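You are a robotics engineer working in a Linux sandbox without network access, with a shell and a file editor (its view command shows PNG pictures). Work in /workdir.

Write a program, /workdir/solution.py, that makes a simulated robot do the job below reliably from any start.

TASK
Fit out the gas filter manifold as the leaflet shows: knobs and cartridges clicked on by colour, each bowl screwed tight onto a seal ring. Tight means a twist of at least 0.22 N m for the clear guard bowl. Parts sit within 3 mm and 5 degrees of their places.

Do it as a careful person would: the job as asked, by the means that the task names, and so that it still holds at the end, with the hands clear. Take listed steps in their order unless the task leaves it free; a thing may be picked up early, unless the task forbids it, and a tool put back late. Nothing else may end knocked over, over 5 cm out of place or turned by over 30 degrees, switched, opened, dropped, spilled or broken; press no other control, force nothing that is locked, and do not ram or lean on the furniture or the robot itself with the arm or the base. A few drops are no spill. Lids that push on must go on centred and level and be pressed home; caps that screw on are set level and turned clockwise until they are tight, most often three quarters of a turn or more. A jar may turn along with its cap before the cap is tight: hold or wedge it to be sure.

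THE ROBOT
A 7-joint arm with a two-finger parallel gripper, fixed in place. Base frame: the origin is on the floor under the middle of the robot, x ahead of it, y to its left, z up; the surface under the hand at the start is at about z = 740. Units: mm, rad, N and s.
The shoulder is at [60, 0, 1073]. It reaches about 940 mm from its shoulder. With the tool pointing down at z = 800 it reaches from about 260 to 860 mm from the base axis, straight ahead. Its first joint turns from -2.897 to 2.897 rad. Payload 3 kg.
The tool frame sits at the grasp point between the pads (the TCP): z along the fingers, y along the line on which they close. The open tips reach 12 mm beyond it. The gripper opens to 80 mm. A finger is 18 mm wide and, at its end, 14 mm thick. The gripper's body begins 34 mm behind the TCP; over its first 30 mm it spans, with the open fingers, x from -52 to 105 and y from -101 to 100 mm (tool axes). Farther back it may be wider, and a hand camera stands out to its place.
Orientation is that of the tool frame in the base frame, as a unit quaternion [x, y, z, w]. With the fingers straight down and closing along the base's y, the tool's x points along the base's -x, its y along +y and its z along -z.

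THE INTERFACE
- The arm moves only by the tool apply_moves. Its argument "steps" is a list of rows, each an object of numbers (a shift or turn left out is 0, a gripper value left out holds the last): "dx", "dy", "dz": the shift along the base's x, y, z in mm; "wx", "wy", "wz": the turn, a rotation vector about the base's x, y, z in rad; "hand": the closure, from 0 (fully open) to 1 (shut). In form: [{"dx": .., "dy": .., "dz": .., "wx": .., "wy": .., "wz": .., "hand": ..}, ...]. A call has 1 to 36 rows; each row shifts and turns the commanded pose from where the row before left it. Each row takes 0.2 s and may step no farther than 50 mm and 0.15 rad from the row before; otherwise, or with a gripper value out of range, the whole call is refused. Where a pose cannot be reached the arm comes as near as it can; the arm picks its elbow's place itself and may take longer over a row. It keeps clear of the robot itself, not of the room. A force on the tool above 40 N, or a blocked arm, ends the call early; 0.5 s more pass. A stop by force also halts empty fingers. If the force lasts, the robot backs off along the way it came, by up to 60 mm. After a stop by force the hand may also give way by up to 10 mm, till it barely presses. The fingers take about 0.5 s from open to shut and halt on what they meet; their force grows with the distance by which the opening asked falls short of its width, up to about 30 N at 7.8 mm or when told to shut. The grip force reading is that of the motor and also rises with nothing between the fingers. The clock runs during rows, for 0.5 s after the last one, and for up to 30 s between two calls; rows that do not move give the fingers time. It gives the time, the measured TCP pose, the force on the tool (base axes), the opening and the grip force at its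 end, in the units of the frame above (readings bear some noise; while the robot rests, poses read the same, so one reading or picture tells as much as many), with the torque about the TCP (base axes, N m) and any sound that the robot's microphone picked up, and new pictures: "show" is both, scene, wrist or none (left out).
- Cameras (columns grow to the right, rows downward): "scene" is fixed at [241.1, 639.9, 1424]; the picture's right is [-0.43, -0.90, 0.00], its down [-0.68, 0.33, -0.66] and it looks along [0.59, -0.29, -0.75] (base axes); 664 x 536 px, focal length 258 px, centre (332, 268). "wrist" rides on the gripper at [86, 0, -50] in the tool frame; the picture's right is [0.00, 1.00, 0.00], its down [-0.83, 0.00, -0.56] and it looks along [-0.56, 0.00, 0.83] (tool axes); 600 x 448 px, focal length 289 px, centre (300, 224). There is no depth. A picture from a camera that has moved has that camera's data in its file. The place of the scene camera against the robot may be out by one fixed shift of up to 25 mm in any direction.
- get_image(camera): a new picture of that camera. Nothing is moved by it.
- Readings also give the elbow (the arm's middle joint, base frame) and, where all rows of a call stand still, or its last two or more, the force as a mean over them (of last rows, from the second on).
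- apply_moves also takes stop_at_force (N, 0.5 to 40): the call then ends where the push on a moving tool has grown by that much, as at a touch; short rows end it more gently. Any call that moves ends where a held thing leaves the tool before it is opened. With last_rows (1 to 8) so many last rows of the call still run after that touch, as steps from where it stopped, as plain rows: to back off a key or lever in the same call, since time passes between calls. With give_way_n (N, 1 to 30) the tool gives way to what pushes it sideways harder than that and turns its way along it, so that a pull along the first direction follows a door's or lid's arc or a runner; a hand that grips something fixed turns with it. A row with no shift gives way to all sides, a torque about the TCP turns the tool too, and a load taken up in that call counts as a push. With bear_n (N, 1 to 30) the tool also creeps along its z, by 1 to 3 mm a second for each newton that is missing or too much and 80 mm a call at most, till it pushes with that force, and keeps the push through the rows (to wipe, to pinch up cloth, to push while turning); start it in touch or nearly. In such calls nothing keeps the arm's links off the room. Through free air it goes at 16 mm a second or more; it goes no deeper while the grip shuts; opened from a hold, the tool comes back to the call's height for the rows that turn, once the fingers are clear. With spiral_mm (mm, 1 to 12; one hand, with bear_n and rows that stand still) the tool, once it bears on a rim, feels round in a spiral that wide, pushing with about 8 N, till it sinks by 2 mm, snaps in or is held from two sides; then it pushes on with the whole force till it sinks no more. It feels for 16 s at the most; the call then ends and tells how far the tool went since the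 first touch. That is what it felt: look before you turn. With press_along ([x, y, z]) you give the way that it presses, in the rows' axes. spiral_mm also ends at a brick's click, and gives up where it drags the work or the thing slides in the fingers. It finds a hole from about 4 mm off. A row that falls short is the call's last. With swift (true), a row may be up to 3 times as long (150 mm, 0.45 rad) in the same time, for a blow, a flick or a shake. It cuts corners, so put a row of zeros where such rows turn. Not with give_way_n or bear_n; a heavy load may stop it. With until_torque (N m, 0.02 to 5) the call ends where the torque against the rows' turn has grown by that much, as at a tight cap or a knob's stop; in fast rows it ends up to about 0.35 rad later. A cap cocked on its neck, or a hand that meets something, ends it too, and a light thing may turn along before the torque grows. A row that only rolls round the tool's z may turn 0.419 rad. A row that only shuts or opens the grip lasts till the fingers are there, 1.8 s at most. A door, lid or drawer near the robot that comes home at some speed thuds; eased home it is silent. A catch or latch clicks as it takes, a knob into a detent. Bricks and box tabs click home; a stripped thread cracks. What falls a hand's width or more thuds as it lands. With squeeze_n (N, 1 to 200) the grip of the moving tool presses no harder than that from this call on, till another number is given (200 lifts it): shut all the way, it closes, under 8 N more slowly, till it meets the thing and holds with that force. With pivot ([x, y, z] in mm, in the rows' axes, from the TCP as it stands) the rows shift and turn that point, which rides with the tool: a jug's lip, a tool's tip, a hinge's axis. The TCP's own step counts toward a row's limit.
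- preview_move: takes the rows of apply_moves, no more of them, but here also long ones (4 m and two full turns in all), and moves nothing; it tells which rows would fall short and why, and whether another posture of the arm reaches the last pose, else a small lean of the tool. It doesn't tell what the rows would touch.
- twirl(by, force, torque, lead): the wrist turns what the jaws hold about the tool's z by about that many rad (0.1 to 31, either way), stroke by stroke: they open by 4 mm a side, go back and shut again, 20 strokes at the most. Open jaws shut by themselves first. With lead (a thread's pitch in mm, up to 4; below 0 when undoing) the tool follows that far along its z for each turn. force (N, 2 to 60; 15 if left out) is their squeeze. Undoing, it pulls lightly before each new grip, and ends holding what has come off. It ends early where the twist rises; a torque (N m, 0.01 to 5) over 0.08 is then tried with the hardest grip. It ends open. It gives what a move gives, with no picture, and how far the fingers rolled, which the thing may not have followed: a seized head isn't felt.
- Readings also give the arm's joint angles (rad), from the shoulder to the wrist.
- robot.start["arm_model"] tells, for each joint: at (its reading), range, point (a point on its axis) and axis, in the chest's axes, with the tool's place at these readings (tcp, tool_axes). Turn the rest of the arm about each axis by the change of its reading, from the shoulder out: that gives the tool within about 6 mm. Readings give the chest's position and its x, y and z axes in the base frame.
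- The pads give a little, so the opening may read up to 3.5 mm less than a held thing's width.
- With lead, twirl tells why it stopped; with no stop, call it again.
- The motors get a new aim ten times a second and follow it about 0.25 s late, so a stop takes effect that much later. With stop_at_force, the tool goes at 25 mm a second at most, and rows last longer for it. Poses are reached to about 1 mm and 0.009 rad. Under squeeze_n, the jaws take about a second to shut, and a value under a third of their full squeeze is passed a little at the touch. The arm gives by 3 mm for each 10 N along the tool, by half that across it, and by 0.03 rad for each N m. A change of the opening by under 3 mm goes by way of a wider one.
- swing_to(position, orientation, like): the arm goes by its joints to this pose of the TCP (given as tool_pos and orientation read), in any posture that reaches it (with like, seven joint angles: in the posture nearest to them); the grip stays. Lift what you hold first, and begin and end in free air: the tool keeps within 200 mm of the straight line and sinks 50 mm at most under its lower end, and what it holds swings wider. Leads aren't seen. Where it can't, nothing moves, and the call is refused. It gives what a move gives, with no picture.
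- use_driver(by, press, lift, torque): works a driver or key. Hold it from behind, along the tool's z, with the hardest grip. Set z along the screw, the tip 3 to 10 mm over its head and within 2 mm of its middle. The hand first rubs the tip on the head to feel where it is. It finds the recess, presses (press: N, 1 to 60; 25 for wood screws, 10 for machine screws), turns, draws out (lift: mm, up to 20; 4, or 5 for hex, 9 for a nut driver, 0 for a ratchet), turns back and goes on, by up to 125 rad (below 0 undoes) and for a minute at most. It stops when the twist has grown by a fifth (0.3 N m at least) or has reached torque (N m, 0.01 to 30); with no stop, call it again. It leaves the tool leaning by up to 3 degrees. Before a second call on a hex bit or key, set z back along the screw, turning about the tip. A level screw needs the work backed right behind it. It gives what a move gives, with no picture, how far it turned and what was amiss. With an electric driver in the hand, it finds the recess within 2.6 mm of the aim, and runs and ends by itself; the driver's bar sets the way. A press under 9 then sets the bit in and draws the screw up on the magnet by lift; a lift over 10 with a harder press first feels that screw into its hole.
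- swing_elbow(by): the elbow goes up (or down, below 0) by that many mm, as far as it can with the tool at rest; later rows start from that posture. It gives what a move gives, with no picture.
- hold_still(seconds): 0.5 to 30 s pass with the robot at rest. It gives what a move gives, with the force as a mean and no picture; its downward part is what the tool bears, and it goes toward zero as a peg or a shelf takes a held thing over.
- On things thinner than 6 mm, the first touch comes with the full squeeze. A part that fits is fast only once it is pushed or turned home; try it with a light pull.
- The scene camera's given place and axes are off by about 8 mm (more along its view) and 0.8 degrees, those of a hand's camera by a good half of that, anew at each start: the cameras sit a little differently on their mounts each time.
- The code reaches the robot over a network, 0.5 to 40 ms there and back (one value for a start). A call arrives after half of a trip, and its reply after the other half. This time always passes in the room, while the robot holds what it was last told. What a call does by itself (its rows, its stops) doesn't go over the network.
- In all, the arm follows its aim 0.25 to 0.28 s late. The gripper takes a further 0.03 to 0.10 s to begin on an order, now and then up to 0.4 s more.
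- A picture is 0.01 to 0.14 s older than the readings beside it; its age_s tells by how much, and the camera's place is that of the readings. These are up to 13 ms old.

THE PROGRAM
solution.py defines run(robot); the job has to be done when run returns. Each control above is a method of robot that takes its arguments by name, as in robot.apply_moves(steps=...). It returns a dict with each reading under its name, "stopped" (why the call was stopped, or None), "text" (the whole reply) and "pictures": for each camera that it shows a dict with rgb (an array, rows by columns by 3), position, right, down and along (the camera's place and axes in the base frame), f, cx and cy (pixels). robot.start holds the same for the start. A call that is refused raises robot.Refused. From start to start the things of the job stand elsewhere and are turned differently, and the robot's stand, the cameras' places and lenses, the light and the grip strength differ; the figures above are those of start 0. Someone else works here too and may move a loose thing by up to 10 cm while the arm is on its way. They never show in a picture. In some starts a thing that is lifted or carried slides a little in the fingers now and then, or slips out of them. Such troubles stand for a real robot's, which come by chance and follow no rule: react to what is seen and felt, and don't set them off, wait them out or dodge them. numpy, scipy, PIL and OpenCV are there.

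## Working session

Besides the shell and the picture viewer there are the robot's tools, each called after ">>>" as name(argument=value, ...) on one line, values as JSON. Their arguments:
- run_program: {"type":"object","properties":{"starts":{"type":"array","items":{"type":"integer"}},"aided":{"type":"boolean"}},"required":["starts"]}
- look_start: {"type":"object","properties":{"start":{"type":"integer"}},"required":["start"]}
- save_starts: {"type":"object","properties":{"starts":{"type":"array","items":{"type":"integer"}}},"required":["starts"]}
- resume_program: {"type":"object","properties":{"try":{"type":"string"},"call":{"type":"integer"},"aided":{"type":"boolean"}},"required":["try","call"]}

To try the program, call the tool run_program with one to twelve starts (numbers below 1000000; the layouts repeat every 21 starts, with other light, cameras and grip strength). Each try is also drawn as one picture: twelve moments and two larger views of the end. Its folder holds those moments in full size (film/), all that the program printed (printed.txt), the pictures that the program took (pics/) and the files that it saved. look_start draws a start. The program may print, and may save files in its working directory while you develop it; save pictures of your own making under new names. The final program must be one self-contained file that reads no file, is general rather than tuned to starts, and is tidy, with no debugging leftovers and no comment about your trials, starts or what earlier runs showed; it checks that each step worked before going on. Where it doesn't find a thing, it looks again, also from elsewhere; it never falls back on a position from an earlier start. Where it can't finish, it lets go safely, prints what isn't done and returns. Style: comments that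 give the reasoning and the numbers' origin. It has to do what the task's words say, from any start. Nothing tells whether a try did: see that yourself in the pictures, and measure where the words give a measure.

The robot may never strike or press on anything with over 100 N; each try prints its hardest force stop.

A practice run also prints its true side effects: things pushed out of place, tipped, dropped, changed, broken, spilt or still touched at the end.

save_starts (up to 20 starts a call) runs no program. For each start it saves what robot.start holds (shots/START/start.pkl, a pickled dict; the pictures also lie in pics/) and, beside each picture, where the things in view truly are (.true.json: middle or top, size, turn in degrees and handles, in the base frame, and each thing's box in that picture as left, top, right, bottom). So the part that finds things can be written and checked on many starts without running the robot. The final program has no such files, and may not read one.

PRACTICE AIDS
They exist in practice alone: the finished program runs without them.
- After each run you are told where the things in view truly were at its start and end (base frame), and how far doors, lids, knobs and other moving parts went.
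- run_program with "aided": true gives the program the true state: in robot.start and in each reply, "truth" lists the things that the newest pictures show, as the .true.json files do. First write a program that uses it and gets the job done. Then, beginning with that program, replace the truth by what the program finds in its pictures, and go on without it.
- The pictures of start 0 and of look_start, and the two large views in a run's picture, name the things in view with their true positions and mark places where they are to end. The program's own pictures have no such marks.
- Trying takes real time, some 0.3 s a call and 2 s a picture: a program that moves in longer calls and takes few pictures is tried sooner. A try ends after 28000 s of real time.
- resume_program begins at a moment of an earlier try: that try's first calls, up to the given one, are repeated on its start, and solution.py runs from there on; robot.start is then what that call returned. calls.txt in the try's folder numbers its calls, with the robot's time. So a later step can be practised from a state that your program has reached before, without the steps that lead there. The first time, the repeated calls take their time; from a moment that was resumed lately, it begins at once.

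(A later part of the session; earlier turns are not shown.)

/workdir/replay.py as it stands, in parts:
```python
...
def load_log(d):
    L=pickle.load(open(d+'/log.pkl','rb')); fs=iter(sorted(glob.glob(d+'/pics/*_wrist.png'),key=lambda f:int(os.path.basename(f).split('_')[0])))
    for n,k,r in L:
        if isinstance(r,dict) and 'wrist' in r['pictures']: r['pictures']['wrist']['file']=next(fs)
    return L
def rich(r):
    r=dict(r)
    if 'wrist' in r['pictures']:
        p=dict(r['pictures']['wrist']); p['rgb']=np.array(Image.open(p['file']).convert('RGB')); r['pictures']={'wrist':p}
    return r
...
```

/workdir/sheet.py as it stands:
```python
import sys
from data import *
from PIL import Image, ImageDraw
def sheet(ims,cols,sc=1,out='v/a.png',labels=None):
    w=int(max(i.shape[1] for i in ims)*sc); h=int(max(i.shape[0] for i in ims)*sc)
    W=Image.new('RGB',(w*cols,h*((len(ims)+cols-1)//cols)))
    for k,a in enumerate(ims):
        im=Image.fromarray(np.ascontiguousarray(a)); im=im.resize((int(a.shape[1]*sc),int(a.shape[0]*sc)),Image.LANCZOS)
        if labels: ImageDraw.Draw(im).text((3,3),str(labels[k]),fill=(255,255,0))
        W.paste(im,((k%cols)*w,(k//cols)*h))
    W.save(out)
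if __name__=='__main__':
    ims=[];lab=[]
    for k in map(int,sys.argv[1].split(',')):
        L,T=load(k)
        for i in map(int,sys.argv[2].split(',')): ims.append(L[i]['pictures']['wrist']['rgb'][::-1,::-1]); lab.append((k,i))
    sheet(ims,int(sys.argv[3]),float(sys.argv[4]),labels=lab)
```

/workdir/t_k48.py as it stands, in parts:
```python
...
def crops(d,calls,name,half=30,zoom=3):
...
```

>>> run_program(starts=[105,106,107,108,109,110,111,112,113,114,115,116], aided=false)

```text
start 105: the program ran to its end; ended at 1313 s after 595 calls; force stops 0; side effects: none; picture: runs/022_start105/film.png
truly, at the start (base frame, mm): black seal ring middle [533.0, 642.0, 760.0], turned -89.0 degrees; black seal ring middle [535.0, 568.0, 760.0], turned -89.0 degrees; black seal ring middle [537.0, 494.0, 760.0], turned -89.0 degrees; blue valve knob middle [567.0, -37.0, 758.0], turned -105.0 degrees; blue oil cartridge middle [702.0, -105.0, 787.0], turned -155.0 degrees; clear guard bowl middle [607.0, 707.0, 799.0], turned 143.0 degrees; orange valve knob middle [532.0, 24.0, 758.0], turned -90.0 degrees; orange water cartridge middle [647.0, -175.0, 787.0], turned -163.0 degrees; clear guard bowl middle [650.0, 626.0, 809.0], turned -49.0 degrees; green valve knob middle [552.0, -199.0, 748.0], turned -78.0 degrees; green oxygen cartridge middle [720.0, 1.0, 753.0], turned 84.0 degrees; clear guard bowl middle [599.0, 388.0, 786.0], turned 174.0 degrees; filter manifold middle [610.0, 260.0, 764.0], turned -90.0 degrees; bowl board middle [573.0, 569.0, 751.0], turned -89.0 degrees
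truly, at the end (base frame, mm): blue valve knob middle [575.0, 347.0, 781.0], turned -75.0 degrees; blue oil cartridge middle [636.0, 347.0, 826.0], turned -110.0 degrees; clear guard bowl middle [635.0, 258.0, 829.0], turned -136.0 degrees; orange valve knob middle [574.0, 259.0, 781.0], turned -75.0 degrees; orange water cartridge middle [635.0, 259.0, 826.0], turned -118.0 degrees; clear guard bowl middle [635.0, 170.0, 829.0], turned -35.0 degrees; green valve knob middle [574.0, 171.0, 781.0], turned -122.0 degrees; green oxygen cartridge middle [635.0, 170.0, 825.0], turned -160.0 degrees; clear guard bowl middle [636.0, 346.0, 829.0], turned -48.0 degrees; filter manifold middle [610.0, 259.0, 764.0], turned -90.0 degrees; gas filter leaflet middle [885.0, 63.0, 873.0], turned -100.0 degrees; cartridge board middle [570.0, -50.0, 749.0], turned -90.0 degrees; bowl board middle [573.0, 569.0, 751.0], turned -89.0 degrees
Done: all knobs, rings, cartridges and bowls are fitted.

start 106: the program ran to its end; ended at 1767 s after 845 calls; force stops 0; side effects: none; picture: runs/022_start106/film.png
truly, at the start (base frame, mm): black seal ring middle [462.0, 444.0, 760.0], turned -93.0 degrees; blue valve knob middle [482.0, -100.0, 758.0], turned -90.0 degrees; blue oil cartridge middle [528.0, -75.0, 797.0], turned 35.0 degrees; clear guard bowl middle [545.0, 571.0, 809.0], turned 23.0 degrees; orange valve knob middle [478.0, 4.0, 758.0], turned 25.0 degrees; orange water cartridge middle [528.0, -246.0, 787.0], turned 114.0 degrees; clear guard bowl middle [635.0, 466.0, 799.0], turned 5.0 degrees; green valve knob middle [440.0, -156.0, 758.0], turned -173.0 degrees; green oxygen cartridge middle [665.0, -58.0, 787.0], turned -44.0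 degrees; clear guard bowl middle [545.0, 440.0, 809.0], turned -93.0 degrees; cartridge board middle [520.0, -100.0, 749.0], turned -90.0 degrees; filter manifold middle [560.0, 210.0, 764.0], turned -90.0 degrees
truly, at the end (base frame, mm): blue valve knob middle [524.0, 298.0, 781.0], turned -31.0 degrees; blue oil cartridge middle [585.0, 298.0, 825.0], turned 80.0 degrees; clear guard bowl middle [708.0, 44.0, 799.0], turned -20.0 degrees; orange valve knob middle [523.0, 210.0, 781.0], turned 39.0 degrees; orange water cartridge middle [535.0, 236.0, 783.0], turned 38.0 degrees; clear guard bowl middle [410.0, 250.0, 762.0], turned 1.0 degrees; green valve knob middle [523.0, 122.0, 781.0], turned -158.0 degrees; green oxygen cartridge middle [584.0, 122.0, 826.0], turned -19.0 degrees; clear guard bowl middle [584.0, 122.0, 829.0], turned -130.0 degrees; gas filter leaflet middle [910.0, 14.0, 873.0], turned -79.0 degrees; filter manifold middle [559.0, 210.0, 764.0], turned -90.0 degrees; cartridge board middle [520.0, -100.0, 749.0], turned -90.0 degrees
Giving up: the tries at the bowls are used up.

start 107: the program ran to its end; ended at 1006 s after 434 calls; force stops 0; side effects: none; picture: runs/022_start107/film.png
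truly, at the start (base frame, mm): black seal ring middle [482.0, 544.0, 760.0], turned -90.0 degrees; black seal ring middle [482.0, 470.0, 760.0], turned -90.0 degrees; black seal ring middle [482.0, 396.0, 760.0], turned -90.0 degrees; blue valve knob middle [440.0, -143.0, 758.0], turned 92.0 degrees; blue oil cartridge middle [644.0, -194.0, 787.0], turned -88.0 degrees; clear guard bowl middle [631.0, 533.0, 799.0], turned 157.0 degrees; orange valve knob middle [433.0, -88.0, 758.0], turned -143.0 degrees; orange water cartridge middle [635.0, -240.0, 787.0], turned -116.0 degrees; clear guard bowl middle [655.0, 434.0, 799.0], turned -24.0 degrees; green valve knob middle [504.0, -320.0, 748.0], turned 167.0 degrees; green oxygen cartridge middle [641.0, -85.0, 787.0], turned -102.0 degrees; clear guard bowl middle [566.0, 396.0, 809.0], turned -90.0 degrees; filter manifold middle [560.0, 160.0, 764.0], turned -90.0 degrees; cartridge board middle [465.0, -141.0, 749.0], turned -98.0 degrees
truly, at the end (base frame, mm): black seal ring middle [585.0, 159.0, 768.0], turned 180.0 degrees; blue valve knob middle [525.0, 248.0, 781.0], turned 136.0 degrees; blue oil cartridge middle [586.0, 247.0, 826.0], turned 18.0 degrees; clear guard bowl middle [586.0, 248.0, 829.0], turned 165.0 degrees; orange valve knob middle [525.0, 160.0, 781.0], turned -84.0 degrees; orange water cartridge middle [586.0, 160.0, 826.0], turned -72.0 degrees; clear guard bowl middle [586.0, 160.0, 829.0], turned -39.0 degrees; green valve knob middle [524.0, 72.0, 781.0], turned -164.0 degrees; green oxygen cartridge middle [585.0, 72.0, 826.0], turned -73.0 degrees; clear guard bowl middle [585.0, 72.0, 829.0], turned -143.0 degrees; filter manifold middle [561.0, 160.0, 764.0],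 turned -90.0 degrees; cartridge board middle [465.0, -141.0, 749.0], turned -98.0 degrees; gas filter leaflet middle [855.0, -77.0, 873.0], turned -88.0 degrees; bowl board middle [520.0, 470.0, 751.0], turned -90.0 degrees
Done: all knobs, rings, cartridges and bowls are fitted.

start 108: the program ran to its end; ended at 1633 s after 781 calls; force stops 0; side effects: none; picture: runs/022_start108/film.png
truly, at the start (base frame, mm): black seal ring middle [482.0, 544.0, 760.0], turned -90.0 degrees; black seal ring middle [482.0, 470.0, 760.0], turned -90.0 degrees; black seal ring middle [482.0, 396.0, 760.0], turned -90.0 degrees; blue valve knob middle [486.0, -128.0, 758.0], turned 77.0 degrees; blue oil cartridge middle [628.0, -112.0, 787.0], turned 97.0 degrees; clear guard bowl middle [658.0, 547.0, 799.0], turned -5.0 degrees; orange valve knob middle [425.0, -88.0, 754.0], turned 155.0 degrees; orange water cartridge middle [545.0, -182.0, 797.0], turned -73.0 degrees; clear guard bowl middle [683.0, 490.0, 761.0], turned -88.0 degrees; green valve knob middle [518.0, -291.0, 748.0], turned 167.0 degrees; green oxygen cartridge middle [569.0, -49.0, 797.0], turned 160.0 degrees; clear guard bowl middle [602.0, 408.0, 809.0], turned -94.0 degrees; cartridge board middle [520.0, -150.0, 749.0], turned -90.0 degrees
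truly, at the end (base frame, mm): black seal ring middle [585.0, 247.0, 768.0], turned -62.0 degrees; black seal ring middle [584.0, 160.0, 768.0], turned 164.0 degrees; blue valve knob middle [524.0, 249.0, 781.0], turned 16.0 degrees; blue oil cartridge middle [585.0, 248.0, 826.0], turned 141.0 degrees; clear guard bowl middle [584.0, 160.0, 829.0], turned -95.0 degrees; orange valve knob middle [523.0, 161.0, 781.0], turned -144.0 degrees; orange water cartridge middle [584.0, 160.0, 826.0], turned -43.0 degrees; clear guard bowl middle [409.0, 272.0, 762.0], turned -1.0 degrees; green valve knob middle [522.0, 73.0, 781.0], turned 62.0 degrees; green oxygen cartridge middle [583.0, 72.0, 826.0], turned 174.0 degrees; clear guard bowl middle [583.0, 72.0, 829.0], turned -140.0 degrees; filter manifold middle [559.0, 160.0, 764.0], turned -91.0 degrees; bowl board middle [520.0, 470.0, 751.0], turned -90.0 degrees
Giving up: the tries at the bowls are used up.

start 109: the program ran to its end; ended at 1356 s after 625 calls; force stops 0; side effects: none; picture: runs/022_start109/film.png
truly, at the start (base frame, mm): black seal ring middle [756.0, 28.0, 760.0], turned -130.0 degrees; black seal ring middle [708.0, -28.0, 760.0], turned -130.0 degrees; black seal ring middle [660.0, -85.0, 760.0], turned -130.0 degrees; blue valve knob middle [279.0, -499.0, 758.0], turned -119.0 degrees; blue oil cartridge middle [404.0, -611.0, 753.0], turned 46.0 degrees; clear guard bowl middle [924.0, -99.0, 762.0], turned 47.0 degrees; orange valve knob middle [281.0, -410.0, 758.0], turned 131.0 degrees; orange water cartridge middle [227.0, -629.0, 787.0], turned -10.0 degrees; clear guard bowl middle [772.0, -104.0, 809.0], turned -158.0 degrees; green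 valve knob middle [148.0, -508.0, 748.0], turned 148.0 degrees; green oxygen cartridge middle [354.0, -482.0, 797.0], turned 153.0 degrees; clear guard bowl middle [709.0, -156.0, 809.0], turned 140.0 degrees; cartridge board middle [297.0, -509.0, 749.0], turned -135.0 degrees; filter manifold middle [544.0, -318.0, 764.0], turned -135.0 degrees
truly, at the end (base frame, mm): blue valve knob middle [582.0, -230.0, 781.0], turned -5.0 degrees; blue oil cartridge middle [624.0, -274.0, 825.0], turned 87.0 degrees; clear guard bowl middle [624.0, -274.0, 829.0], turned -167.0 degrees; orange valve knob middle [519.0, -292.0, 781.0], turned 161.0 degrees; orange water cartridge middle [561.0, -335.0, 825.0], turned 34.0 degrees; clear guard bowl middle [561.0, -335.0, 829.0], turned -153.0 degrees; green valve knob middle [456.0, -353.0, 781.0], turned 147.0 degrees; green oxygen cartridge middle [499.0, -397.0, 826.0], turned 167.0 degrees; clear guard bowl middle [498.0, -397.0, 829.0], turned 103.0 degrees; filter manifold middle [544.0, -317.0, 764.0], turned -136.0 degrees; cartridge board middle [297.0, -509.0, 749.0], turned -135.0 degrees; gas filter leaflet middle [608.0, -711.0, 873.0], turned -124.0 degrees; bowl board middle [737.0, -53.0, 751.0], turned -130.0 degrees
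Done: all knobs, rings, cartridges and bowls are fitted.

start 110: the program ran to its end; ended at 1284 s after 575 calls; force stops 0; side effects: none; picture: runs/022_start110/film.png
truly, at the start (base frame, mm): black seal ring middle [20.0, 696.0, 760.0], turned -44.0 degrees; black seal ring middle [73.0, 644.0, 760.0], turned -44.0 degrees; black seal ring middle [127.0, 593.0, 760.0], turned -44.0 degrees; blue valve knob middle [488.0, 213.0, 758.0], turned -23.0 degrees; blue oil cartridge middle [641.0, 341.0, 787.0], turned -107.0 degrees; clear guard bowl middle [-12.0, 812.0, 761.0], turned -129.0 degrees; orange valve knob middle [429.0, 225.0, 748.0], turned 114.0 degrees; orange water cartridge middle [698.0, 310.0, 787.0], turned 11.0 degrees; clear guard bowl middle [179.0, 825.0, 799.0], turned 105.0 degrees; green valve knob middle [651.0, 123.0, 748.0], turned 132.0 degrees; green oxygen cartridge middle [582.0, 414.0, 753.0], turned 133.0 degrees; clear guard bowl middle [234.0, 747.0, 799.0], turned -108.0 degrees; cartridge board middle [526.0, 267.0, 749.0], turned -50.0 degrees
truly, at the end (base frame, mm): blue valve knob middle [266.0, 547.0, 781.0], turned 21.0 degrees; blue oil cartridge middle [310.0, 591.0, 826.0], turned -64.0 degrees; clear guard bowl middle [310.0, 590.0, 829.0], turned -176.0 degrees; orange valve knob middle [327.0, 484.0, 781.0], turned 131.0 degrees; orange water cartridge middle [371.0, 527.0, 826.0], turned 40.0 degrees; clear guard bowl middle [371.0, 526.0, 829.0], turned 40.0 degrees; green valve knob middle [388.0, 421.0, 781.0], turned -168.0 degrees; green oxygen cartridge middle [432.0, 463.0, 826.0], turned -173.0 degrees; clear guard bowl middle [432.0, 463.0, 829.0], turned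 -170.0 degrees; filter manifold middle [353.0, 509.0, 764.0], turned -46.0 degrees; cartridge board middle [526.0, 267.0, 749.0], turned -50.0 degrees; gas filter leaflet middle [701.0, 596.0, 873.0], turned -56.0 degrees; bowl board middle [100.0, 671.0, 751.0], turned -44.0 degrees
Done: all knobs, rings, cartridges and bowls are fitted.

start 111: the program ran to its end; ended at 1196 s after 507 calls; force stops 0; side effects: none; picture: runs/022_start111/film.png
truly, at the start (base frame, mm): black seal ring middle [515.0, 646.0, 760.0], turned -86.0 degrees; black seal ring middle [520.0, 572.0, 760.0], turned -86.0 degrees; black seal ring middle [525.0, 498.0, 760.0], turned -86.0 degrees; blue valve knob middle [532.0, -50.0, 758.0], turned -90.0 degrees; blue oil cartridge middle [610.0, -32.0, 797.0], turned -59.0 degrees; clear guard bowl middle [689.0, 607.0, 799.0], turned 149.0 degrees; orange valve knob middle [465.0, 28.0, 752.0], turned -89.0 degrees; orange water cartridge middle [600.0, -220.0, 787.0], turned -59.0 degrees; clear guard bowl middle [604.0, 578.0, 809.0], turned -86.0 degrees; green valve knob middle [564.0, -118.0, 758.0], turned 83.0 degrees; green oxygen cartridge middle [682.0, -2.0, 787.0], turned 43.0 degrees; clear guard bowl middle [683.0, 476.0, 799.0], turned -131.0 degrees; filter manifold middle [610.0, 260.0, 764.0], turned -90.0 degrees; cartridge board middle [570.0, -50.0, 749.0], turned -90.0 degrees
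truly, at the end (base frame, mm): blue valve knob middle [572.0, 348.0, 781.0], turned 75.0 degrees; blue oil cartridge middle [634.0, 348.0, 826.0], turned -29.0 degrees; clear guard bowl middle [633.0, 348.0, 829.0], turned -133.0 degrees; orange valve knob middle [573.0, 260.0, 781.0], turned 92.0 degrees; orange water cartridge middle [634.0, 260.0, 826.0], turned -14.0 degrees; clear guard bowl middle [634.0, 260.0, 829.0], turned -130.0 degrees; green valve knob middle [573.0, 172.0, 781.0], turned 159.0 degrees; green oxygen cartridge middle [634.0, 172.0, 826.0], turned 58.0 degrees; clear guard bowl middle [634.0, 172.0, 829.0], turned -153.0 degrees; filter manifold middle [609.0, 260.0, 764.0], turned -90.0 degrees; cartridge board middle [570.0, -50.0, 749.0], turned -90.0 degrees; gas filter leaflet middle [960.0, 56.0, 873.0], turned -93.0 degrees; bowl board middle [558.0, 574.0, 751.0], turned -86.0 degrees
Done: all knobs, rings, cartridges and bowls are fitted.

start 112: the program ran to its end; ended at 1125 s after 500 calls; force stops 0; side effects: none; picture: runs/022_start112/film.png
truly, at the start (base frame, mm): black seal ring middle [527.0, 577.0, 760.0], turned -94.0 degrees; black seal ring middle [523.0, 503.0, 760.0], turned -94.0 degrees; black seal ring middle [518.0, 429.0, 760.0], turned -94.0 degrees; blue valve knob middle [446.0, -91.0, 748.0], turned 105.0 degrees; blue oil cartridge middle [603.0, -73.0, 797.0], turned 134.0 degrees; clear guard bowl middle [697.0, 638.0, 799.0], turned -115.0 degrees; orange valve knob middle [476.0, -25.0, 754.0], turned -162.0 degrees; orange water cartridge middle [616.0, -206.0, 797.0], turned -33.0 degrees; clear guard bowl middle [694.0, 568.0, 799.0], turned 99.0 degrees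; green valve knob middle [462.0, -202.0, 748.0], turned 67.0 degrees; green oxygen cartridge middle [603.0, 3.0, 797.0], turned -66.0 degrees; clear guard bowl middle [671.0, 436.0, 799.0], turned -174.0 degrees; bowl board middle [561.0, 501.0, 751.0], turned -94.0 degrees; filter manifold middle [610.0, 210.0, 764.0], turned -90.0 degrees
truly, at the end (base frame, mm): blue valve knob middle [575.0, 299.0, 781.0], turned 179.0 degrees; blue oil cartridge middle [637.0, 298.0, 826.0], turned 178.0 degrees; clear guard bowl middle [636.0, 298.0, 829.0], turned 95.0 degrees; orange valve knob middle [575.0, 211.0, 781.0], turned -76.0 degrees; orange water cartridge middle [636.0, 210.0, 826.0], turned -4.0 degrees; clear guard bowl middle [636.0, 210.0, 829.0], turned 100.0 degrees; green valve knob middle [574.0, 123.0, 781.0], turned 21.0 degrees; green oxygen cartridge middle [635.0, 122.0, 826.0], turned -51.0 degrees; clear guard bowl middle [635.0, 122.0, 829.0], turned 151.0 degrees; filter manifold middle [611.0, 210.0, 764.0], turned -91.0 degrees; gas filter leaflet middle [887.0, 17.0, 873.0], turned -89.0 degrees; cartridge board middle [570.0, -100.0, 749.0], turned -90.0 degrees; bowl board middle [561.0, 501.0, 751.0], turned -94.0 degrees
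Done: all knobs, rings, cartridges and bowls are fitted.

start 113: the program ran to its end; ended at 1702 s after 905 calls; force stops 0; side effects: none; picture: runs/022_start113/film.png
truly, at the start (base frame, mm): black seal ring middle [45.0, 707.0, 760.0], turned -47.0 degrees; black seal ring middle [95.0, 653.0, 760.0], turned -47.0 degrees; black seal ring middle [146.0, 600.0, 760.0], turned -47.0 degrees; blue valve knob middle [530.0, 238.0, 758.0], turned 73.0 degrees; blue oil cartridge middle [621.0, 280.0, 797.0], turned 149.0 degrees; clear guard bowl middle [90.0, 783.0, 809.0], turned 43.0 degrees; orange valve knob middle [403.0, 267.0, 753.0], turned 151.0 degrees; orange water cartridge middle [691.0, 275.0, 787.0], turned -105.0 degrees; clear guard bowl middle [191.0, 795.0, 799.0], turned 145.0 degrees; green valve knob middle [595.0, 140.0, 748.0], turned -149.0 degrees; green oxygen cartridge middle [522.0, 474.0, 753.0], turned -39.0 degrees; clear guard bowl middle [194.0, 653.0, 809.0], turned 27.0 degrees; cartridge board middle [544.0, 262.0, 749.0], turned -45.0 degrees
truly, at the end (base frame, mm): blue valve knob middle [265.0, 545.0, 781.0], turned 118.0 degrees; blue oil cartridge middle [309.0, 588.0, 826.0], turned 178.0 degrees; clear guard bowl middle [371.0, 526.0, 829.0], turned 17.0 degrees; orange valve knob middle [327.0, 483.0, 781.0], turned -179.0 degrees; orange water cartridge middle [371.0, 526.0, 826.0], turned -75.0 degrees; clear guard bowl middle [309.0, 588.0, 829.0], turned 153.0 degrees; green valve knob middle [389.0, 420.0, 781.0], turned -59.0 degrees; green oxygen cartridge middle [433.0, 463.0, 826.0], turned 2.0 degrees; clear guard bowl middle [433.0, 463.0, 829.0], turned -15.0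 degrees; filter manifold middle [353.0, 508.0, 764.0], turned -45.0 degrees; cartridge board middle [544.0, 262.0, 749.0], turned -45.0 degrees; gas filter leaflet middle [720.0, 548.0, 873.0], turned -45.0 degrees; bowl board middle [123.0, 680.0, 751.0], turned -47.0 degrees
Done: all knobs, rings, cartridges and bowls are fitted.

start 114: the program ran to its end; ended at 1133 s after 511 calls; force stops 0; side effects: none; picture: runs/022_start114/film.png
truly, at the start (base frame, mm): black seal ring middle [531.0, 604.0, 760.0], turned -90.0 degrees; black seal ring middle [531.0, 530.0, 760.0], turned -90.0 degrees; black seal ring middle [531.0, 456.0, 760.0], turned -90.0 degrees; blue valve knob middle [490.0, -122.0, 758.0], turned -92.0 degrees; blue oil cartridge middle [640.0, -98.0, 797.0], turned -3.0 degrees; clear guard bowl middle [674.0, 666.0, 799.0], turned 47.0 degrees; orange valve knob middle [474.0, -24.0, 753.0], turned 49.0 degrees; orange water cartridge middle [625.0, -234.0, 787.0], turned 137.0 degrees; clear guard bowl middle [685.0, 511.0, 799.0], turned 79.0 degrees; green valve knob middle [571.0, -236.0, 748.0], turned -66.0 degrees; green oxygen cartridge middle [648.0, -45.0, 797.0], turned -79.0 degrees; clear guard bowl middle [618.0, 488.0, 809.0], turned -96.0 degrees; filter manifold middle [610.0, 210.0, 764.0], turned -90.0 degrees; cartridge board middle [570.0, -100.0, 749.0], turned -90.0 degrees
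truly, at the end (base frame, mm): blue valve knob middle [576.0, 300.0, 781.0], turned -48.0 degrees; blue oil cartridge middle [637.0, 299.0, 826.0], turned 86.0 degrees; clear guard bowl middle [637.0, 299.0, 829.0], turned -95.0 degrees; orange valve knob middle [575.0, 212.0, 781.0], turned 60.0 degrees; orange water cartridge middle [636.0, 211.0, 826.0], turned 166.0 degrees; clear guard bowl middle [636.0, 211.0, 829.0], turned 78.0 degrees; green valve knob middle [574.0, 124.0, 781.0], turned 68.0 degrees; green oxygen cartridge middle [636.0, 123.0, 826.0], turned -65.0 degrees; clear guard bowl middle [635.0, 123.0, 829.0], turned -158.0 degrees; filter manifold middle [611.0, 211.0, 764.0], turned -90.0 degrees; cartridge board middle [570.0, -100.0, 749.0], turned -90.0 degrees; gas filter leaflet middle [905.0, -18.0, 873.0], turned -79.0 degrees; bowl board middle [569.0, 530.0, 751.0], turned -90.0 degrees
Done: all knobs, rings, cartridges and bowls are fitted.

start 115: the program ran to its end; ended at 1545 s after 771 calls; force stops 0; side effects: none; picture: runs/022_start115/film.png
truly, at the start (base frame, mm): black seal ring middle [85.0, 764.0, 760.0], turned -39.0 degrees; black seal ring middle [142.0, 717.0, 760.0], turned -39.0 degrees; black seal ring middle [200.0, 670.0, 760.0], turned -39.0 degrees; blue valve knob middle [595.0, 248.0, 754.0], turned 150.0 degrees; blue oil cartridge middle [648.0, 332.0, 797.0], turned -42.0 degrees; clear guard bowl middle [116.0, 855.0, 809.0], turned 33.0 degrees; orange valve knob middle [543.0, 322.0, 758.0], turned -68.0 degrees; orange water cartridge middle [725.0, 298.0, 797.0], turned -17.0 degrees; clear guard bowl middle [285.0, 828.0, 799.0], turned 32.0 degrees; green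 valve knob middle [661.0, 218.0, 758.0], turned -143.0 degrees; green oxygen cartridge middle [594.0, 388.0, 797.0], turned -33.0 degrees; clear guard bowl middle [363.0, 762.0, 761.0], turned -75.0 degrees; bowl board middle [167.0, 746.0, 751.0], turned -39.0 degrees
truly, at the end (base frame, mm): blue valve knob middle [336.0, 618.0, 781.0], turned -175.0 degrees; blue oil cartridge middle [379.0, 661.0, 826.0], turned -13.0 degrees; clear guard bowl middle [441.0, 598.0, 829.0], turned -62.0 degrees; orange valve knob middle [398.0, 555.0, 781.0], turned 110.0 degrees; orange water cartridge middle [441.0, 598.0, 826.0], turned 12.0 degrees; clear guard bowl middle [503.0, 536.0, 829.0], turned 63.0 degrees; green valve knob middle [460.0, 493.0, 781.0], turned -145.0 degrees; green oxygen cartridge middle [503.0, 536.0, 826.0], turned -19.0 degrees; clear guard bowl middle [379.0, 660.0, 829.0], turned 91.0 degrees; filter manifold middle [424.0, 580.0, 764.0], turned -45.0 degrees; cartridge board middle [667.0, 312.0, 749.0], turned -40.0 degrees; gas filter leaflet middle [820.0, 679.0, 873.0], turned -27.0 degrees; bowl board middle [167.0, 746.0, 751.0], turned -39.0 degrees
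Done: all knobs, rings, cartridges and bowls are fitted.

start 116: the program ran to its end; ended at 1339 s after 582 calls; force stops 0; side effects: none; picture: runs/022_start116/film.png
truly, at the start (base frame, mm): black seal ring middle [528.0, 536.0, 760.0], turned -91.0 degrees; black seal ring middle [527.0, 462.0, 760.0], turned -91.0 degrees; black seal ring middle [526.0, 388.0, 760.0], turned -91.0 degrees; blue valve knob middle [468.0, -140.0, 752.0], turned -95.0 degrees; blue oil cartridge middle [580.0, -161.0, 797.0], turned 25.0 degrees; clear guard bowl middle [604.0, 641.0, 762.0], turned -178.0 degrees; orange valve knob middle [553.0, -84.0, 758.0], turned -122.0 degrees; orange water cartridge middle [585.0, -281.0, 787.0], turned -87.0 degrees; clear guard bowl middle [620.0, 437.0, 809.0], turned -7.0 degrees; green valve knob middle [483.0, -284.0, 748.0], turned -162.0 degrees; green oxygen cartridge middle [683.0, -84.0, 787.0], turned 143.0 degrees; clear guard bowl middle [711.0, 404.0, 799.0], turned -60.0 degrees; cartridge board middle [570.0, -150.0, 749.0], turned -90.0 degrees; filter manifold middle [610.0, 160.0, 764.0], turned -90.0 degrees
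truly, at the end (base frame, mm): blue valve knob middle [575.0, 248.0, 781.0], turned 45.0 degrees; blue oil cartridge middle [636.0, 247.0, 826.0], turned 69.0 degrees; clear guard bowl middle [636.0, 247.0, 829.0], turned -158.0 degrees; orange valve knob middle [573.0, 160.0, 781.0], turned 42.0 degrees; orange water cartridge middle [634.0, 159.0, 826.0], turned -43.0 degrees; clear guard bowl middle [633.0, 71.0, 829.0], turned -68.0 degrees; green valve knob middle [572.0, 72.0, 781.0], turned 167.0 degrees; green oxygen cartridge middle [633.0, 71.0, 825.0], turned 157.0 degrees; clear guard bowl middle [634.0, 159.0, 829.0], turned -27.0 degrees; filter manifold middle [609.0, 160.0, 764.0], turned -91.0 degrees; gas filter leaflet middle [867.0, -65.0, 873.0], turned -103.0 degrees; cartridge board middle [570.0, -150.0, 749.0], turned -90.0 degrees; bowl board middle [565.0, 462.0, 751.0], turned -91.0 degrees
Done: all knobs, rings, cartridges and bowls are fitted.
```

```bash
cd /workdir; for s in 105 106 107 108 109 110 111 112 113 114 115 116; do echo "== $s"; grep "PRINT Try" runs/022_start$s/notes.txt | cut -c1-110; done
```

```text
== 105
== 106
[ 291    517] PRINT Trying again: the arm was stopped on its way (stopped in row 13: the held thing left the t
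[ 305    533] PRINT Trying again: the green cartridge is not in the fingers.
[ 385    785] PRINT Trying again: the bowl did not go onto its seat.
[ 439    912] PRINT Trying again: the bowl did not come tight on its ring.
[ 490   1028] PRINT Trying again: the hand touched something on its way down.
[ 508   1066] PRINT Trying again: the hand touched something on its way down.
[ 526   1103] PRINT Trying again: the hand touched something on its way down.
[ 544   1139] PRINT Trying again: the hand touched something on its way down.
[ 562   1176] PRINT Trying again: the hand touched something on its way down.
[ 580   1213] PRINT Trying again: the hand touched something on its way down.
[ 599   1251] PRINT Trying again: the hand touched something on its way down.
[ 617   1290] PRINT Trying again: the hand touched something on its way down.
[ 635   1328] PRINT Trying again: the hand touched something on its way down.
[ 653   1367] PRINT Trying again: the hand touched something on its way down.
[ 671   1406] PRINT Trying again: the hand touched something on its way down.
[ 689   1445] PRINT Trying again: the hand touched something on its way down.
[ 707   1482] PRINT Trying again: the hand touched something on its way down.
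[ 725   1520] PRINT Trying again: the hand touched something on its way down.
[ 743   1557] PRINT Trying again: the hand touched something on its way down.
[ 761   1595] PRINT Trying again: the hand touched something on its way down.
[ 779   1633] PRINT Trying again: the hand touched something on its way down.
[ 798   1671] PRINT Trying again: the hand touched something on its way down.
[ 817   1710] PRINT Trying again: the hand touched something on its way down.
[ 836   1749] PRINT Trying again: the hand touched something on its way down.
== 107
== 108
[ 245    443] PRINT Trying again: the arm was stopped on its way (stopped in row 16: the held thing left the t
[ 259    460] PRINT Trying again: the ring is not in the fingers.
[ 482   1055] PRINT Trying again: the arm was stopped on its way (stopped in row 14: the held thing left the t
[ 496   1072] PRINT Trying again: the bowl is not in the fingers.
== 109
[ 172    315] PRINT Trying again: the arm was stopped on its way (stopped in row 18: the held thing left the t
[ 223    379] PRINT Trying again: the ring is not in the fingers.
== 110
[ 506   1082] PRINT Trying again: the bowl is not in the fingers.
== 111
[ 111    209] PRINT Trying again: the orange knob is the other way round.
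== 112
== 113
[ 214    391] PRINT Trying again: the arm was stopped on its way (stopped in row 9: the held thing left the to
[ 338    545] PRINT Trying again: the ring is not in the fingers.
[ 489    801] PRINT Trying again: the ring does not sit right.
[ 555    890] PRINT Trying again: the ring does not sit right.
[ 585    926] PRINT Trying again: the ring does not sit right.
== 114
[ 130    237] PRINT Trying again: the orange knob did not go onto its seat.
[ 141    257] PRINT Trying again: the orange knob did not go onto its seat.
== 115
[ 168    311] PRINT Trying again: the blue knob did not go onto its seat.
[ 179    330] PRINT Trying again: the blue knob did not go onto its seat.
[ 310    550] PRINT Trying again: the arm was stopped on its way (stopped in row 16: the held thing left the t
[ 394    652] PRINT Trying again: the ring is not in the fingers.
[ 437    734] PRINT Trying again: the arm was stopped on its way (stopped in row 22: the held thing left the t
[ 451    750] PRINT Trying again: the ring is not in the fingers.
[ 729   1391] PRINT Trying again: the bowl is not in the fingers.
== 116
[ 110    225] PRINT Trying again: the blue knob is the other way round.
```

```bash
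cd /workdir && awk '/INSPECT cartridge/{f=1} f' runs/022_start106/notes.txt | grep -v "like\|manifold moved\|swing" | cut -c1-150 | head -120
```

```text
[ 337    586] INSPECT cartridge 4 True [0.47, 0.74, 0.42]
[ 337    586] INSPECT cartridge 4 True [0.32, 0.62, 0.37]
[ 337    586] INSPECT cartridge 4 True [0.52, 0.75, 0.5]
[ 337    586] PICK bowl [-16.0, 229.0, 69.0] slant 0 [0.0, 0.0, 110.0] R655 out0.0 sd0.0 roll0.0
[ 347    605]  gripped w 40.60 grip [-1.1, -0.0, 110.3]
[ 347    605] GOAL seat [25.0, -88.0, 89.0] 0
[ 350    617]   held bowl w 40.60 slide -0.00
[ 353    623]   held bowl w 40.60 slide 0.00
[ 359    629]   insert miss [-0.6, -0.1, 0.5]
[ 360    631] stop apply_moves stopped in row 9: the force on the tool changed by as much as was aske [1.8, -0.8, -0.6] z 886.40
[ 360    631]   above 6.10 tips 103.81
[ 362    687] twirl 12.01 6 [583.7, 121.2, 882.2] [-0.04, -0.02, 0.02]
[ 363    726] stop twirl the twist at the wrist rose to the torque asked for [-0.4, 0.5, 1.1] z 880.40
[ 363    726] twirl 7.05 5 [583.9, 122.3, 880.4] [-0.02, 0.02, -0.04]
[ 364    728] SEATED bowl
[ 364    728] PICK bowl [73.0, 255.0, 59.0] slant 0 [0.0, 0.0, 110.0] R740 out0.0 sd0.0 roll0.1
[ 375    746]  gripped w 40.30 grip [0.1, -0.0, 109.7]
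[ 375    746] GOAL seat [25.0, -0.0, 89.0] 0
[ 378    756]   held bowl w 39.50 slide -0.00
[ 381    762]   held bowl w 39.40 slide -0.00
[ 382    764] stop apply_moves stopped in row 4: the force on the tool changed by as much as was aske [1.5, 1.1, 0.5] z 899.00
[ 382    764]   insert miss [1.2, 0.7, 6.3]
[ 383    766] stop apply_moves stopped in row 5: the force on the tool changed by as much as was aske [0.2, 1.6, 0.2] z 897.70
[ 383    766]   above 18.00 tips 115.35
[ 383    766] FEEL
[ 385    785] PRINT Trying again: the bowl did not go onto its seat.
[ 385    785] GOAL seat [25.0, 0.0, 89.0] 0
[ 389    792]   held bowl w 39.50 slide -10.50
[ 392    798]   held bowl w 39.50 slide -0.00
[ 398    804]   insert miss [-0.4, 0.5, 0.3]
[ 399    806] stop apply_moves stopped in row 8: the force on the tool changed by as much as was aske [0.3, -0.3, -0.4] z 897.90
[ 399    806]   above 7.70 tips 115.47
[ 399    806] FEEL
[ 408    837] heard pop
[ 408    837] stop twirl it has come off its thread and is still held [-0.1, -1.5, 1.8] z 886.60
[ 408    837] twirl 2.44 2 [588.2, 208.5, 886.6] [-0.1, 0.0, -0.05]
[ 409    868] stop twirl the grip shut on nothing [-0.8, -0.6, -0.7] z 883.80
[ 409    868] twirl 0.72 1 [584.4, 207.3, 883.8] [0.01, -0.03, -0.02]
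[ 410    870] stop twirl the jaws are shut, and hold nothing [-0.4, -0.3, -0.4] z 883.80
[ 410    870] twirl 0.00 0 [584.4, 207.3, 883.8] [0.0, 0.01, 0.0]
[ 411    872] stop twirl the jaws are shut, and hold nothing [0.7, -0.2, 0.2] z 883.80
[ 411    872] twirl 0.00 0 [584.4, 207.3, 883.8] [0.01, 0.0, 0.03]
[ 412    874] stop twirl the jaws are shut, and hold nothing [0.1, -0.8, -0.1] z 883.80
[ 412    874] twirl 0.00 0 [584.4, 207.3, 883.8] [-0.02, -0.03, 0.02]
[ 414    876] HUNT [25.0, 0.0, 95.0] ['bowl']
[ 439    912]  found bowl [65.0, -35.0, 44.0] False missing 0
[ 439    912] PRINT Trying again: the bowl did not come tight on its ring.
[ 439    912] PICK bowl [65.0, -35.0, 44.0] slant 75 [58.0, 0.0, 21.5] R594 out-0.7 sd0.2 roll-0.3
[ 448    940]  gripped w 38.70 grip [57.2, 0.0, 22.2]
[ 448    940] GOAL lay [-150.0, 35.0, 22.0] 90
[ 455    957]   held bowl w 38.60 slide -0.00
[ 457    960]   held bowl w 38.60 slide -0.00
[ 458    962] stop apply_moves stopped in row 11: the force on the tool changed by as much as was ask [0.3, -0.2, -0.9] z 771.40
[ 460    965] PICK bowl [-18.0, 360.0, 69.0] slant 0 [0.0, 0.0, 110.0] R750 out0.0 sd0.0 roll-0.1
[ 471    984]  gripped w 40.40 grip [-0.4, -0.0, 110.6]
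[ 471    984] GOAL seat [25.0, 0.0, 89.0] 0
[ 475    996]   held bowl w 40.40 slide -0.00
[ 476   1000] stop apply_moves stopped in row 20: the force on the tool changed by as much as was ask [0.6, 0.0, 0.8] z 913.30
[ 477   1002] HUNT [25.0, 1.0, 193.0] []
[ 481   1010]   held bowl w 40.40 slide -0.00
[ 484   1016]   held bowl w 40.40 slide -0.00
[ 487   1021]   held bowl w 40.40 slide -0.00
[ 490   1028]   held bowl w 40.40 slide -0.00
[ 490   1028]  found bowl [-150.0, 36.0, 25.0] False missing 0
[ 490   1028] PRINT Trying again: the hand touched something on its way down.
[ 490   1028] GOAL seat [25.0, 0.0, 89.0] 0
[ 493   1034]   held bowl w 40.40 slide -0.00
[ 494   1038] stop apply_moves stopped in row 20: the force on the tool changed by as much as was ask [-0.2, 0.3, 0.9] z 913.40
[ 495   1040] HUNT [25.0, -1.0, 193.0] []
[ 499   1048]   held bowl w 40.40 slide -0.00
[ 502   1054]   held bowl w 40.40 slide -0.00
[ 505   1059]   held bowl w 40.40 slide -0.00
[ 508   1066]   held bowl w 40.40 slide 0.00
[ 508   1066]  found bowl [-150.0, 36.0, 25.0] False missing 0
[ 508   1066] PRINT Trying again: the hand touched something on its way down.
[ 508   1066] GOAL seat [25.0, 0.0, 89.0] 0
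[ 511   1073]   held bowl w 40.40 slide -0.00
[ 512   1077] stop apply_moves stopped in row 20: the force on the tool changed by as much as was ask [-0.1, -0.9, 1.5] z 913.10
[ 513   1079] HUNT [24.0, -1.0, 193.0] []
[ 517   1086]   held bowl w 40.40 slide -0.00
[ 520   1092]   held bowl w 40.40 slide -0.00
[ 523   1097]   held bowl w 40.40 slide -0.00
[ 526   1103]   held bowl w 40.40 slide -0.00
[ 526   1103]  found bowl [-150.0, 35.0, 25.0] False missing 0
[ 526   1103] PRINT Trying again: the hand touched something on its way down.
[ 526   1103] GOAL seat [25.0, -0.0, 89.0] 0
[ 529   1109]   held bowl w 40.40 slide -0.00
[ 530   1114] stop apply_moves stopped in row 20: the force on the tool changed by as much as was ask [-0.4, -0.9, -0.2] z 913.20
[ 531   1115] HUNT [25.0, 0.0, 193.0] []
[ 535   1123]   held bowl w 40.40 slide 0.00
[ 538   1129]   held bowl w 40.40 slide 0.00
[ 541   1133]   held bowl w 40.40 slide -0.00
[ 544   1139]   held bowl w 40.40 slide -0.00
[ 544   1139]  found bowl [-149.0, 36.0, 25.0] False missing 0
[ 544   1139] PRINT Trying again: the hand touched something on its way down.
[ 544   1139] GOAL seat [25.0, 0.0, 89.0] 0
[ 547   1144]   held bowl w 40.40 slide 0.00
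[ 548   1149] stop apply_moves stopped in row 20: the force on the tool changed by as much as was ask [0.8, -0.5, 1.0] z 913.10
[ 549   1150] HUNT [25.0, 0.0, 193.0] []
[ 553   1159]   held bowl w 40.40 slide -0.00
[ 556   1165]   held bowl w 40.40 slide 0.00
[ 559   1170]   held bowl w 40.40 slide -0.00
[ 562   1176]   held bowl w 40.40 slide -0.00
[ 562   1176]  found bowl [-150.0, 36.0, 25.0] False missing 0
[ 562   1176] PRINT Trying again: the hand touched something on its way down.
[ 562   1176] GOAL seat [25.0, -0.0, 89.0] 0
[ 565   1182]   held bowl w 40.40 slide -0.00
[ 566   1186] stop apply_moves stopped in row 19: the force on the tool changed by as much as was ask [-0.2, -0.7, 1.8] z 913.30
[ 567   1188] HUNT [25.0, -1.0, 193.0] []
[ 571   1196]   held bowl w 40.40 slide -0.00
[ 574   1202]   held bowl w 40.40 slide -0.00
[ 577   1207]   held bowl w 40.40 slide 0.00
[ 580   1213]   held bowl w 40.40 slide -0.00
[ 580   1213]  found bowl [-150.0, 36.0, 25.0] False missing 0
[ 580   1213] PRINT Trying again: the hand touched something on its way down.
[ 580   1213] GOAL seat [25.0, 0.0, 89.0] 0
[ 583   1220]   held bowl w 40.40 slide -0.00
[ 585   1226] stop apply_moves stopped in row 20: the force on the tool changed by as much as was ask [0.4, 0.4, 0.5] z 913.10
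[ 586   1227] HUNT [25.0, 0.0, 193.0] []
[ 590   1234]   held bowl w 40.40 slide -0.00
```

```bash
cd /workdir && cat calls.py; python3 calls.py runs/022_start106 372 414 | cut -c1-230
```

```text
import pickle,sys,numpy as np
L=pickle.load(open(f'runs/{sys.argv[1]}/log.pkl','rb'))
for i in range(int(sys.argv[2]),int(sys.argv[3])+1):
    n,k,r=L[i]
    if n=='preview_move': continue
    st=k.get('steps',[]); d=np.round([sum(s.get(a,0) for s in st) for a in ('dx','dy','dz')],1).tolist()
    print(i,n[:5],len(st),d,st[-1].get('hand','') if st else '',{a:b for a,b in k.items() if a!='steps'},'->',r['tool_pos'],r['contact_force'],'w',r['gripper_width'],(r['stopped'] or '')[11:120],r.get('heard',''))Traceback (most recent call last):
  File "/workdir/calls.py", line 2, in <module>
    L=pickle.load(open(f'runs/{sys.argv[1]}/log.pkl','rb'))
                  ~~~~^^^^^^^^^^^^^^^^^^^^^^^^^^^^^^^^^^^^
FileNotFoundError: [Errno 2] No such file or directory: 'runs/runs/022_start106/log.pkl'
```

```bash
cd /workdir && python3 calls.py 022_start106 372 414 | cut -c1-250; cat > crops.py <<'EOF'
# dev: crops.py run call,call,... [scale] [cols]: the wrist pictures of those calls (nearest earlier one)
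import sys
from replay import *
from sheet import sheet
L=load_log('runs/'+sys.argv[1]); ims=[];lab=[]
for c in map(int,sys.argv[2].split(',')):
    while not(isinstance(L[c][2],dict) and 'wrist' in L[c][2]['pictures']): c-=1
    ims.append(rich(L[c][2])['pictures']['wrist']['rgb'][::-1,::-1]); lab.append(c)
sheet(ims,int(sys.argv[4]) if len(sys.argv)>4 else 2,float(sys.argv[3]) if len(sys.argv)>3 else 1,labels=lab)
EOF
python3 crops.py 022_start106 378,381,389,392 1 2
```

```text
372 apply 1 [0.0, 0.0, 0.0]  {'show': 'wrist'} -> [634.5, 466.6, 895.0] [-0.4, -0.4, -0.1] w 57.7  
373 apply 12 [0.0, 0.0, -45.0]  {'stop_at_force': 4} -> [634.8, 466.7, 849.7] [-0.2, 0.3, -0.3] w 57.7  
374 apply 1 [0, 0, 0] 1.0 {} -> [634.7, 466.6, 849.4] [-0.2, 0.2, 0.0] w 40.3  
375 apply 8 [0.0, 0.0, 15.0]  {'stop_at_force': 12} -> [634.6, 466.8, 864.7] [-0.8, 0.3, -0.8] w 40.3  
377 apply 30 [-50.0, -257.1, 131.1]  {} -> [585.1, 210.3, 995.8] [1.1, 0.8, -1.4] w 39.6  
378 apply 1 [0.0, 0.0, 0.0]  {'show': 'wrist'} -> [585.0, 210.5, 995.7] [0.8, 0.2, 0.4] w 39.5  
379 apply 2 [-0.9, -1.0, 0.0]  {'stop_at_force': 8} -> [584.7, 209.2, 995.8] [0.4, 0.0, 0.9] w 39.5  
380 apply 19 [0.0, 0.0, -94.0]  {'stop_at_force': 5} -> [584.8, 210.0, 903.0] [0.7, 3.0, 1.9] w 39.4  
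381 apply 1 [0.0, 0.0, 0.0]  {'show': 'wrist'} -> [584.7, 209.8, 902.9] [1.7, 3.6, 1.2] w 39.4  
382 apply 4 [-0.5, -0.3, -8.2]  {'stop_at_force': 8} -> [585.4, 210.4, 899.0] [1.5, 1.1, 0.5] w 39.4 row 4: the force on the tool changed by as much as was asked; the commanded pose now lies on the row's line,  
383 apply 31 [0.0, 0.0, -30.5]  {'stop_at_force': 4} -> [585.6, 211.0, 897.7] [0.2, 1.6, 0.2] w 39.4 row 5: the force on the tool changed by as much as was asked; the commanded pose now lies on the row's line,  
384 apply 1 [0.0, 0.0, 0.0]  {'bear_n': 9, 'spiral_mm': 4, 'press_along': [0, 0, -1]} -> [584.9, 210.3, 897.5] [-0.8, 0.3, 7.3] w 39.0  
385 apply 7 [0.0, 0.0, 20.0]  {'stop_at_force': 15} -> [585.1, 209.7, 914.3] [-0.1, -0.6, 0.0] w 39.5  
387 apply 6 [0.0, 0.0, 79.3]  {} -> [584.2, 209.1, 993.1] [0.2, 0.5, -1.9] w 39.5  
388 apply 5 [-1.1, -0.6, -0.1]  {} -> [583.6, 208.6, 993.4] [0.7, -0.3, -0.4] w 39.5  
389 apply 1 [0.0, 0.0, 0.0]  {'show': 'wrist'} -> [583.6, 208.5, 993.1] [0.1, 0.6, -0.9] w 39.5  
390 apply 2 [0.0, 1.6, 0.0]  {'stop_at_force': 8} -> [583.4, 210.7, 992.6] [-0.1, 0.7, -0.6] w 39.5  
391 apply 17 [0.0, 0.0, -80.9]  {'stop_at_force': 5} -> [584.0, 210.7, 911.7] [-0.4, 0.0, -0.8] w 39.5  
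392 apply 1 [0.0, 0.0, 0.0]  {'show': 'wrist'} -> [584.0, 210.8, 911.8] [-0.3, 0.5, -1.5] w 39.5  
393 apply 4 [-0.4, -0.3, -6.9]  {'stop_at_force': 8} -> [584.0, 210.6, 905.0] [0.3, -0.2, -1.1] w 39.5  
394 apply 2 [-0.4, -0.1, -1.4]  {'stop_at_force': 8} -> [582.6, 210.1, 903.6] [0.4, 0.8, -1.2] w 39.5  
395 apply 2 [0.7, 0.3, -0.3]  {'stop_at_force': 8} -> [584.1, 210.5, 903.3] [0.3, -0.5, -0.7] w 39.5  
396 apply 2 [-0.5, -0.0, -0.1]  {'stop_at_force': 8} -> [583.0, 211.1, 903.1] [0.0, -0.1, -0.6] w 39.5  
397 apply 2 [0.4, -0.5, 0.1]  {'stop_at_force': 8} -> [583.6, 209.5, 902.7] [0.1, 0.1, -0.9] w 39.5  
398 apply 2 [-0.1, 0.8, 0.4]  {'stop_at_force': 8} -> [583.1, 210.9, 903.5] [-0.4, -0.2, -0.5] w 39.5  
399 apply 25 [0.0, 0.0, -24.5]  {'stop_at_force': 4} -> [583.3, 210.8, 897.9] [0.3, -0.3, -0.4] w 39.5 row 8: the force on the tool changed by as much as was asked; the commanded pose now lies on the row's line,  
400 apply 1 [0.0, 0.0, 0.0]  {'bear_n': 9, 'spiral_mm': 4, 'press_along': [0, 0, -1]} -> [582.5, 206.1, 896.9] [-0.8, -1.5, 8.4] w 39.5  
401 apply 1 [0, 0, 0] 0.275 {} -> [582.2, 206.1, 896.9] [-0.2, 0.1, 0.0] w 58.5  
402 apply 5 [1.4, 3.3, -8.7]  {'stop_at_force': 8} -> [582.7, 208.9, 884.6] [0.1, 0.8, -0.5] w 58.5  
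403 apply 2 [1.0, 1.1, 1.1]  {'stop_at_force': 8} -> [583.4, 210.1, 885.7] [0.2, 0.3, -0.3] w 58.5  
404 apply 2 [0.4, 0.1, 0.2]  {'stop_at_force': 8} -> [584.8, 210.7, 885.6] [-0.6, -0.1, 0.0] w 58.5  
405 apply 2 [-0.7, -0.4, 0.3]  {'stop_at_force': 8} -> [583.4, 210.1, 885.8] [-0.8, 0.5, 0.6] w 58.5  
406 apply 2 [0.4, 0.1, 0.2]  {'stop_at_force': 8} -> [583.4, 210.1, 885.7] [0.5, 0.1, 0.4] w 58.5  
407 apply 2 [0.4, 0.1, 0.2]  {'stop_at_force': 8} -> [584.7, 210.8, 886.7] [-0.5, 0.9, -0.7] w 58.5  
408 twirl 0 [0, 0, 0]  {'by': 12.0, 'force': 25, 'torque': 0.3, 'lead': 2.0} -> [588.2, 208.5, 886.6] [-0.1, -1.5, 1.8] w 40.1  off its thread and is still held pop
409 twirl 0 [0, 0, 0]  {'by': 12.0, 'force': 25, 'torque': 0.3, 'lead': 2.0} -> [584.4, 207.3, 883.8] [-0.8, -0.6, -0.7] w 0.5 ut on nothing 
410 twirl 0 [0, 0, 0]  {'by': 12.0, 'force': 25, 'torque': 0.3, 'lead': 2.0} -> [584.4, 207.3, 883.8] [-0.4, -0.3, -0.4] w 0.5 e shut, and hold nothing 
411 twirl 0 [0, 0, 0]  {'by': 12.0, 'force': 25, 'torque': 0.3, 'lead': 2.0} -> [584.4, 207.3, 883.8] [0.7, -0.2, 0.2] w 0.5 e shut, and hold nothing 
412 twirl 0 [0, 0, 0]  {'by': -5.159, 'force': 25, 'lead': -2.0} -> [584.4, 207.3, 883.8] [0.1, -0.8, -0.1] w 0.5 e shut, and hold nothing 
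413 apply 1 [0, 0, 0] 0.275 {} -> [584.4, 207.3, 883.8] [0.5, 0.1, 0.4] w 57.7  
414 apply 6 [0.0, 0.0, 45.0]  {} -> [583.9, 207.4, 929.5] [-0.3, -1.4, -0.7] w 57.7  
```

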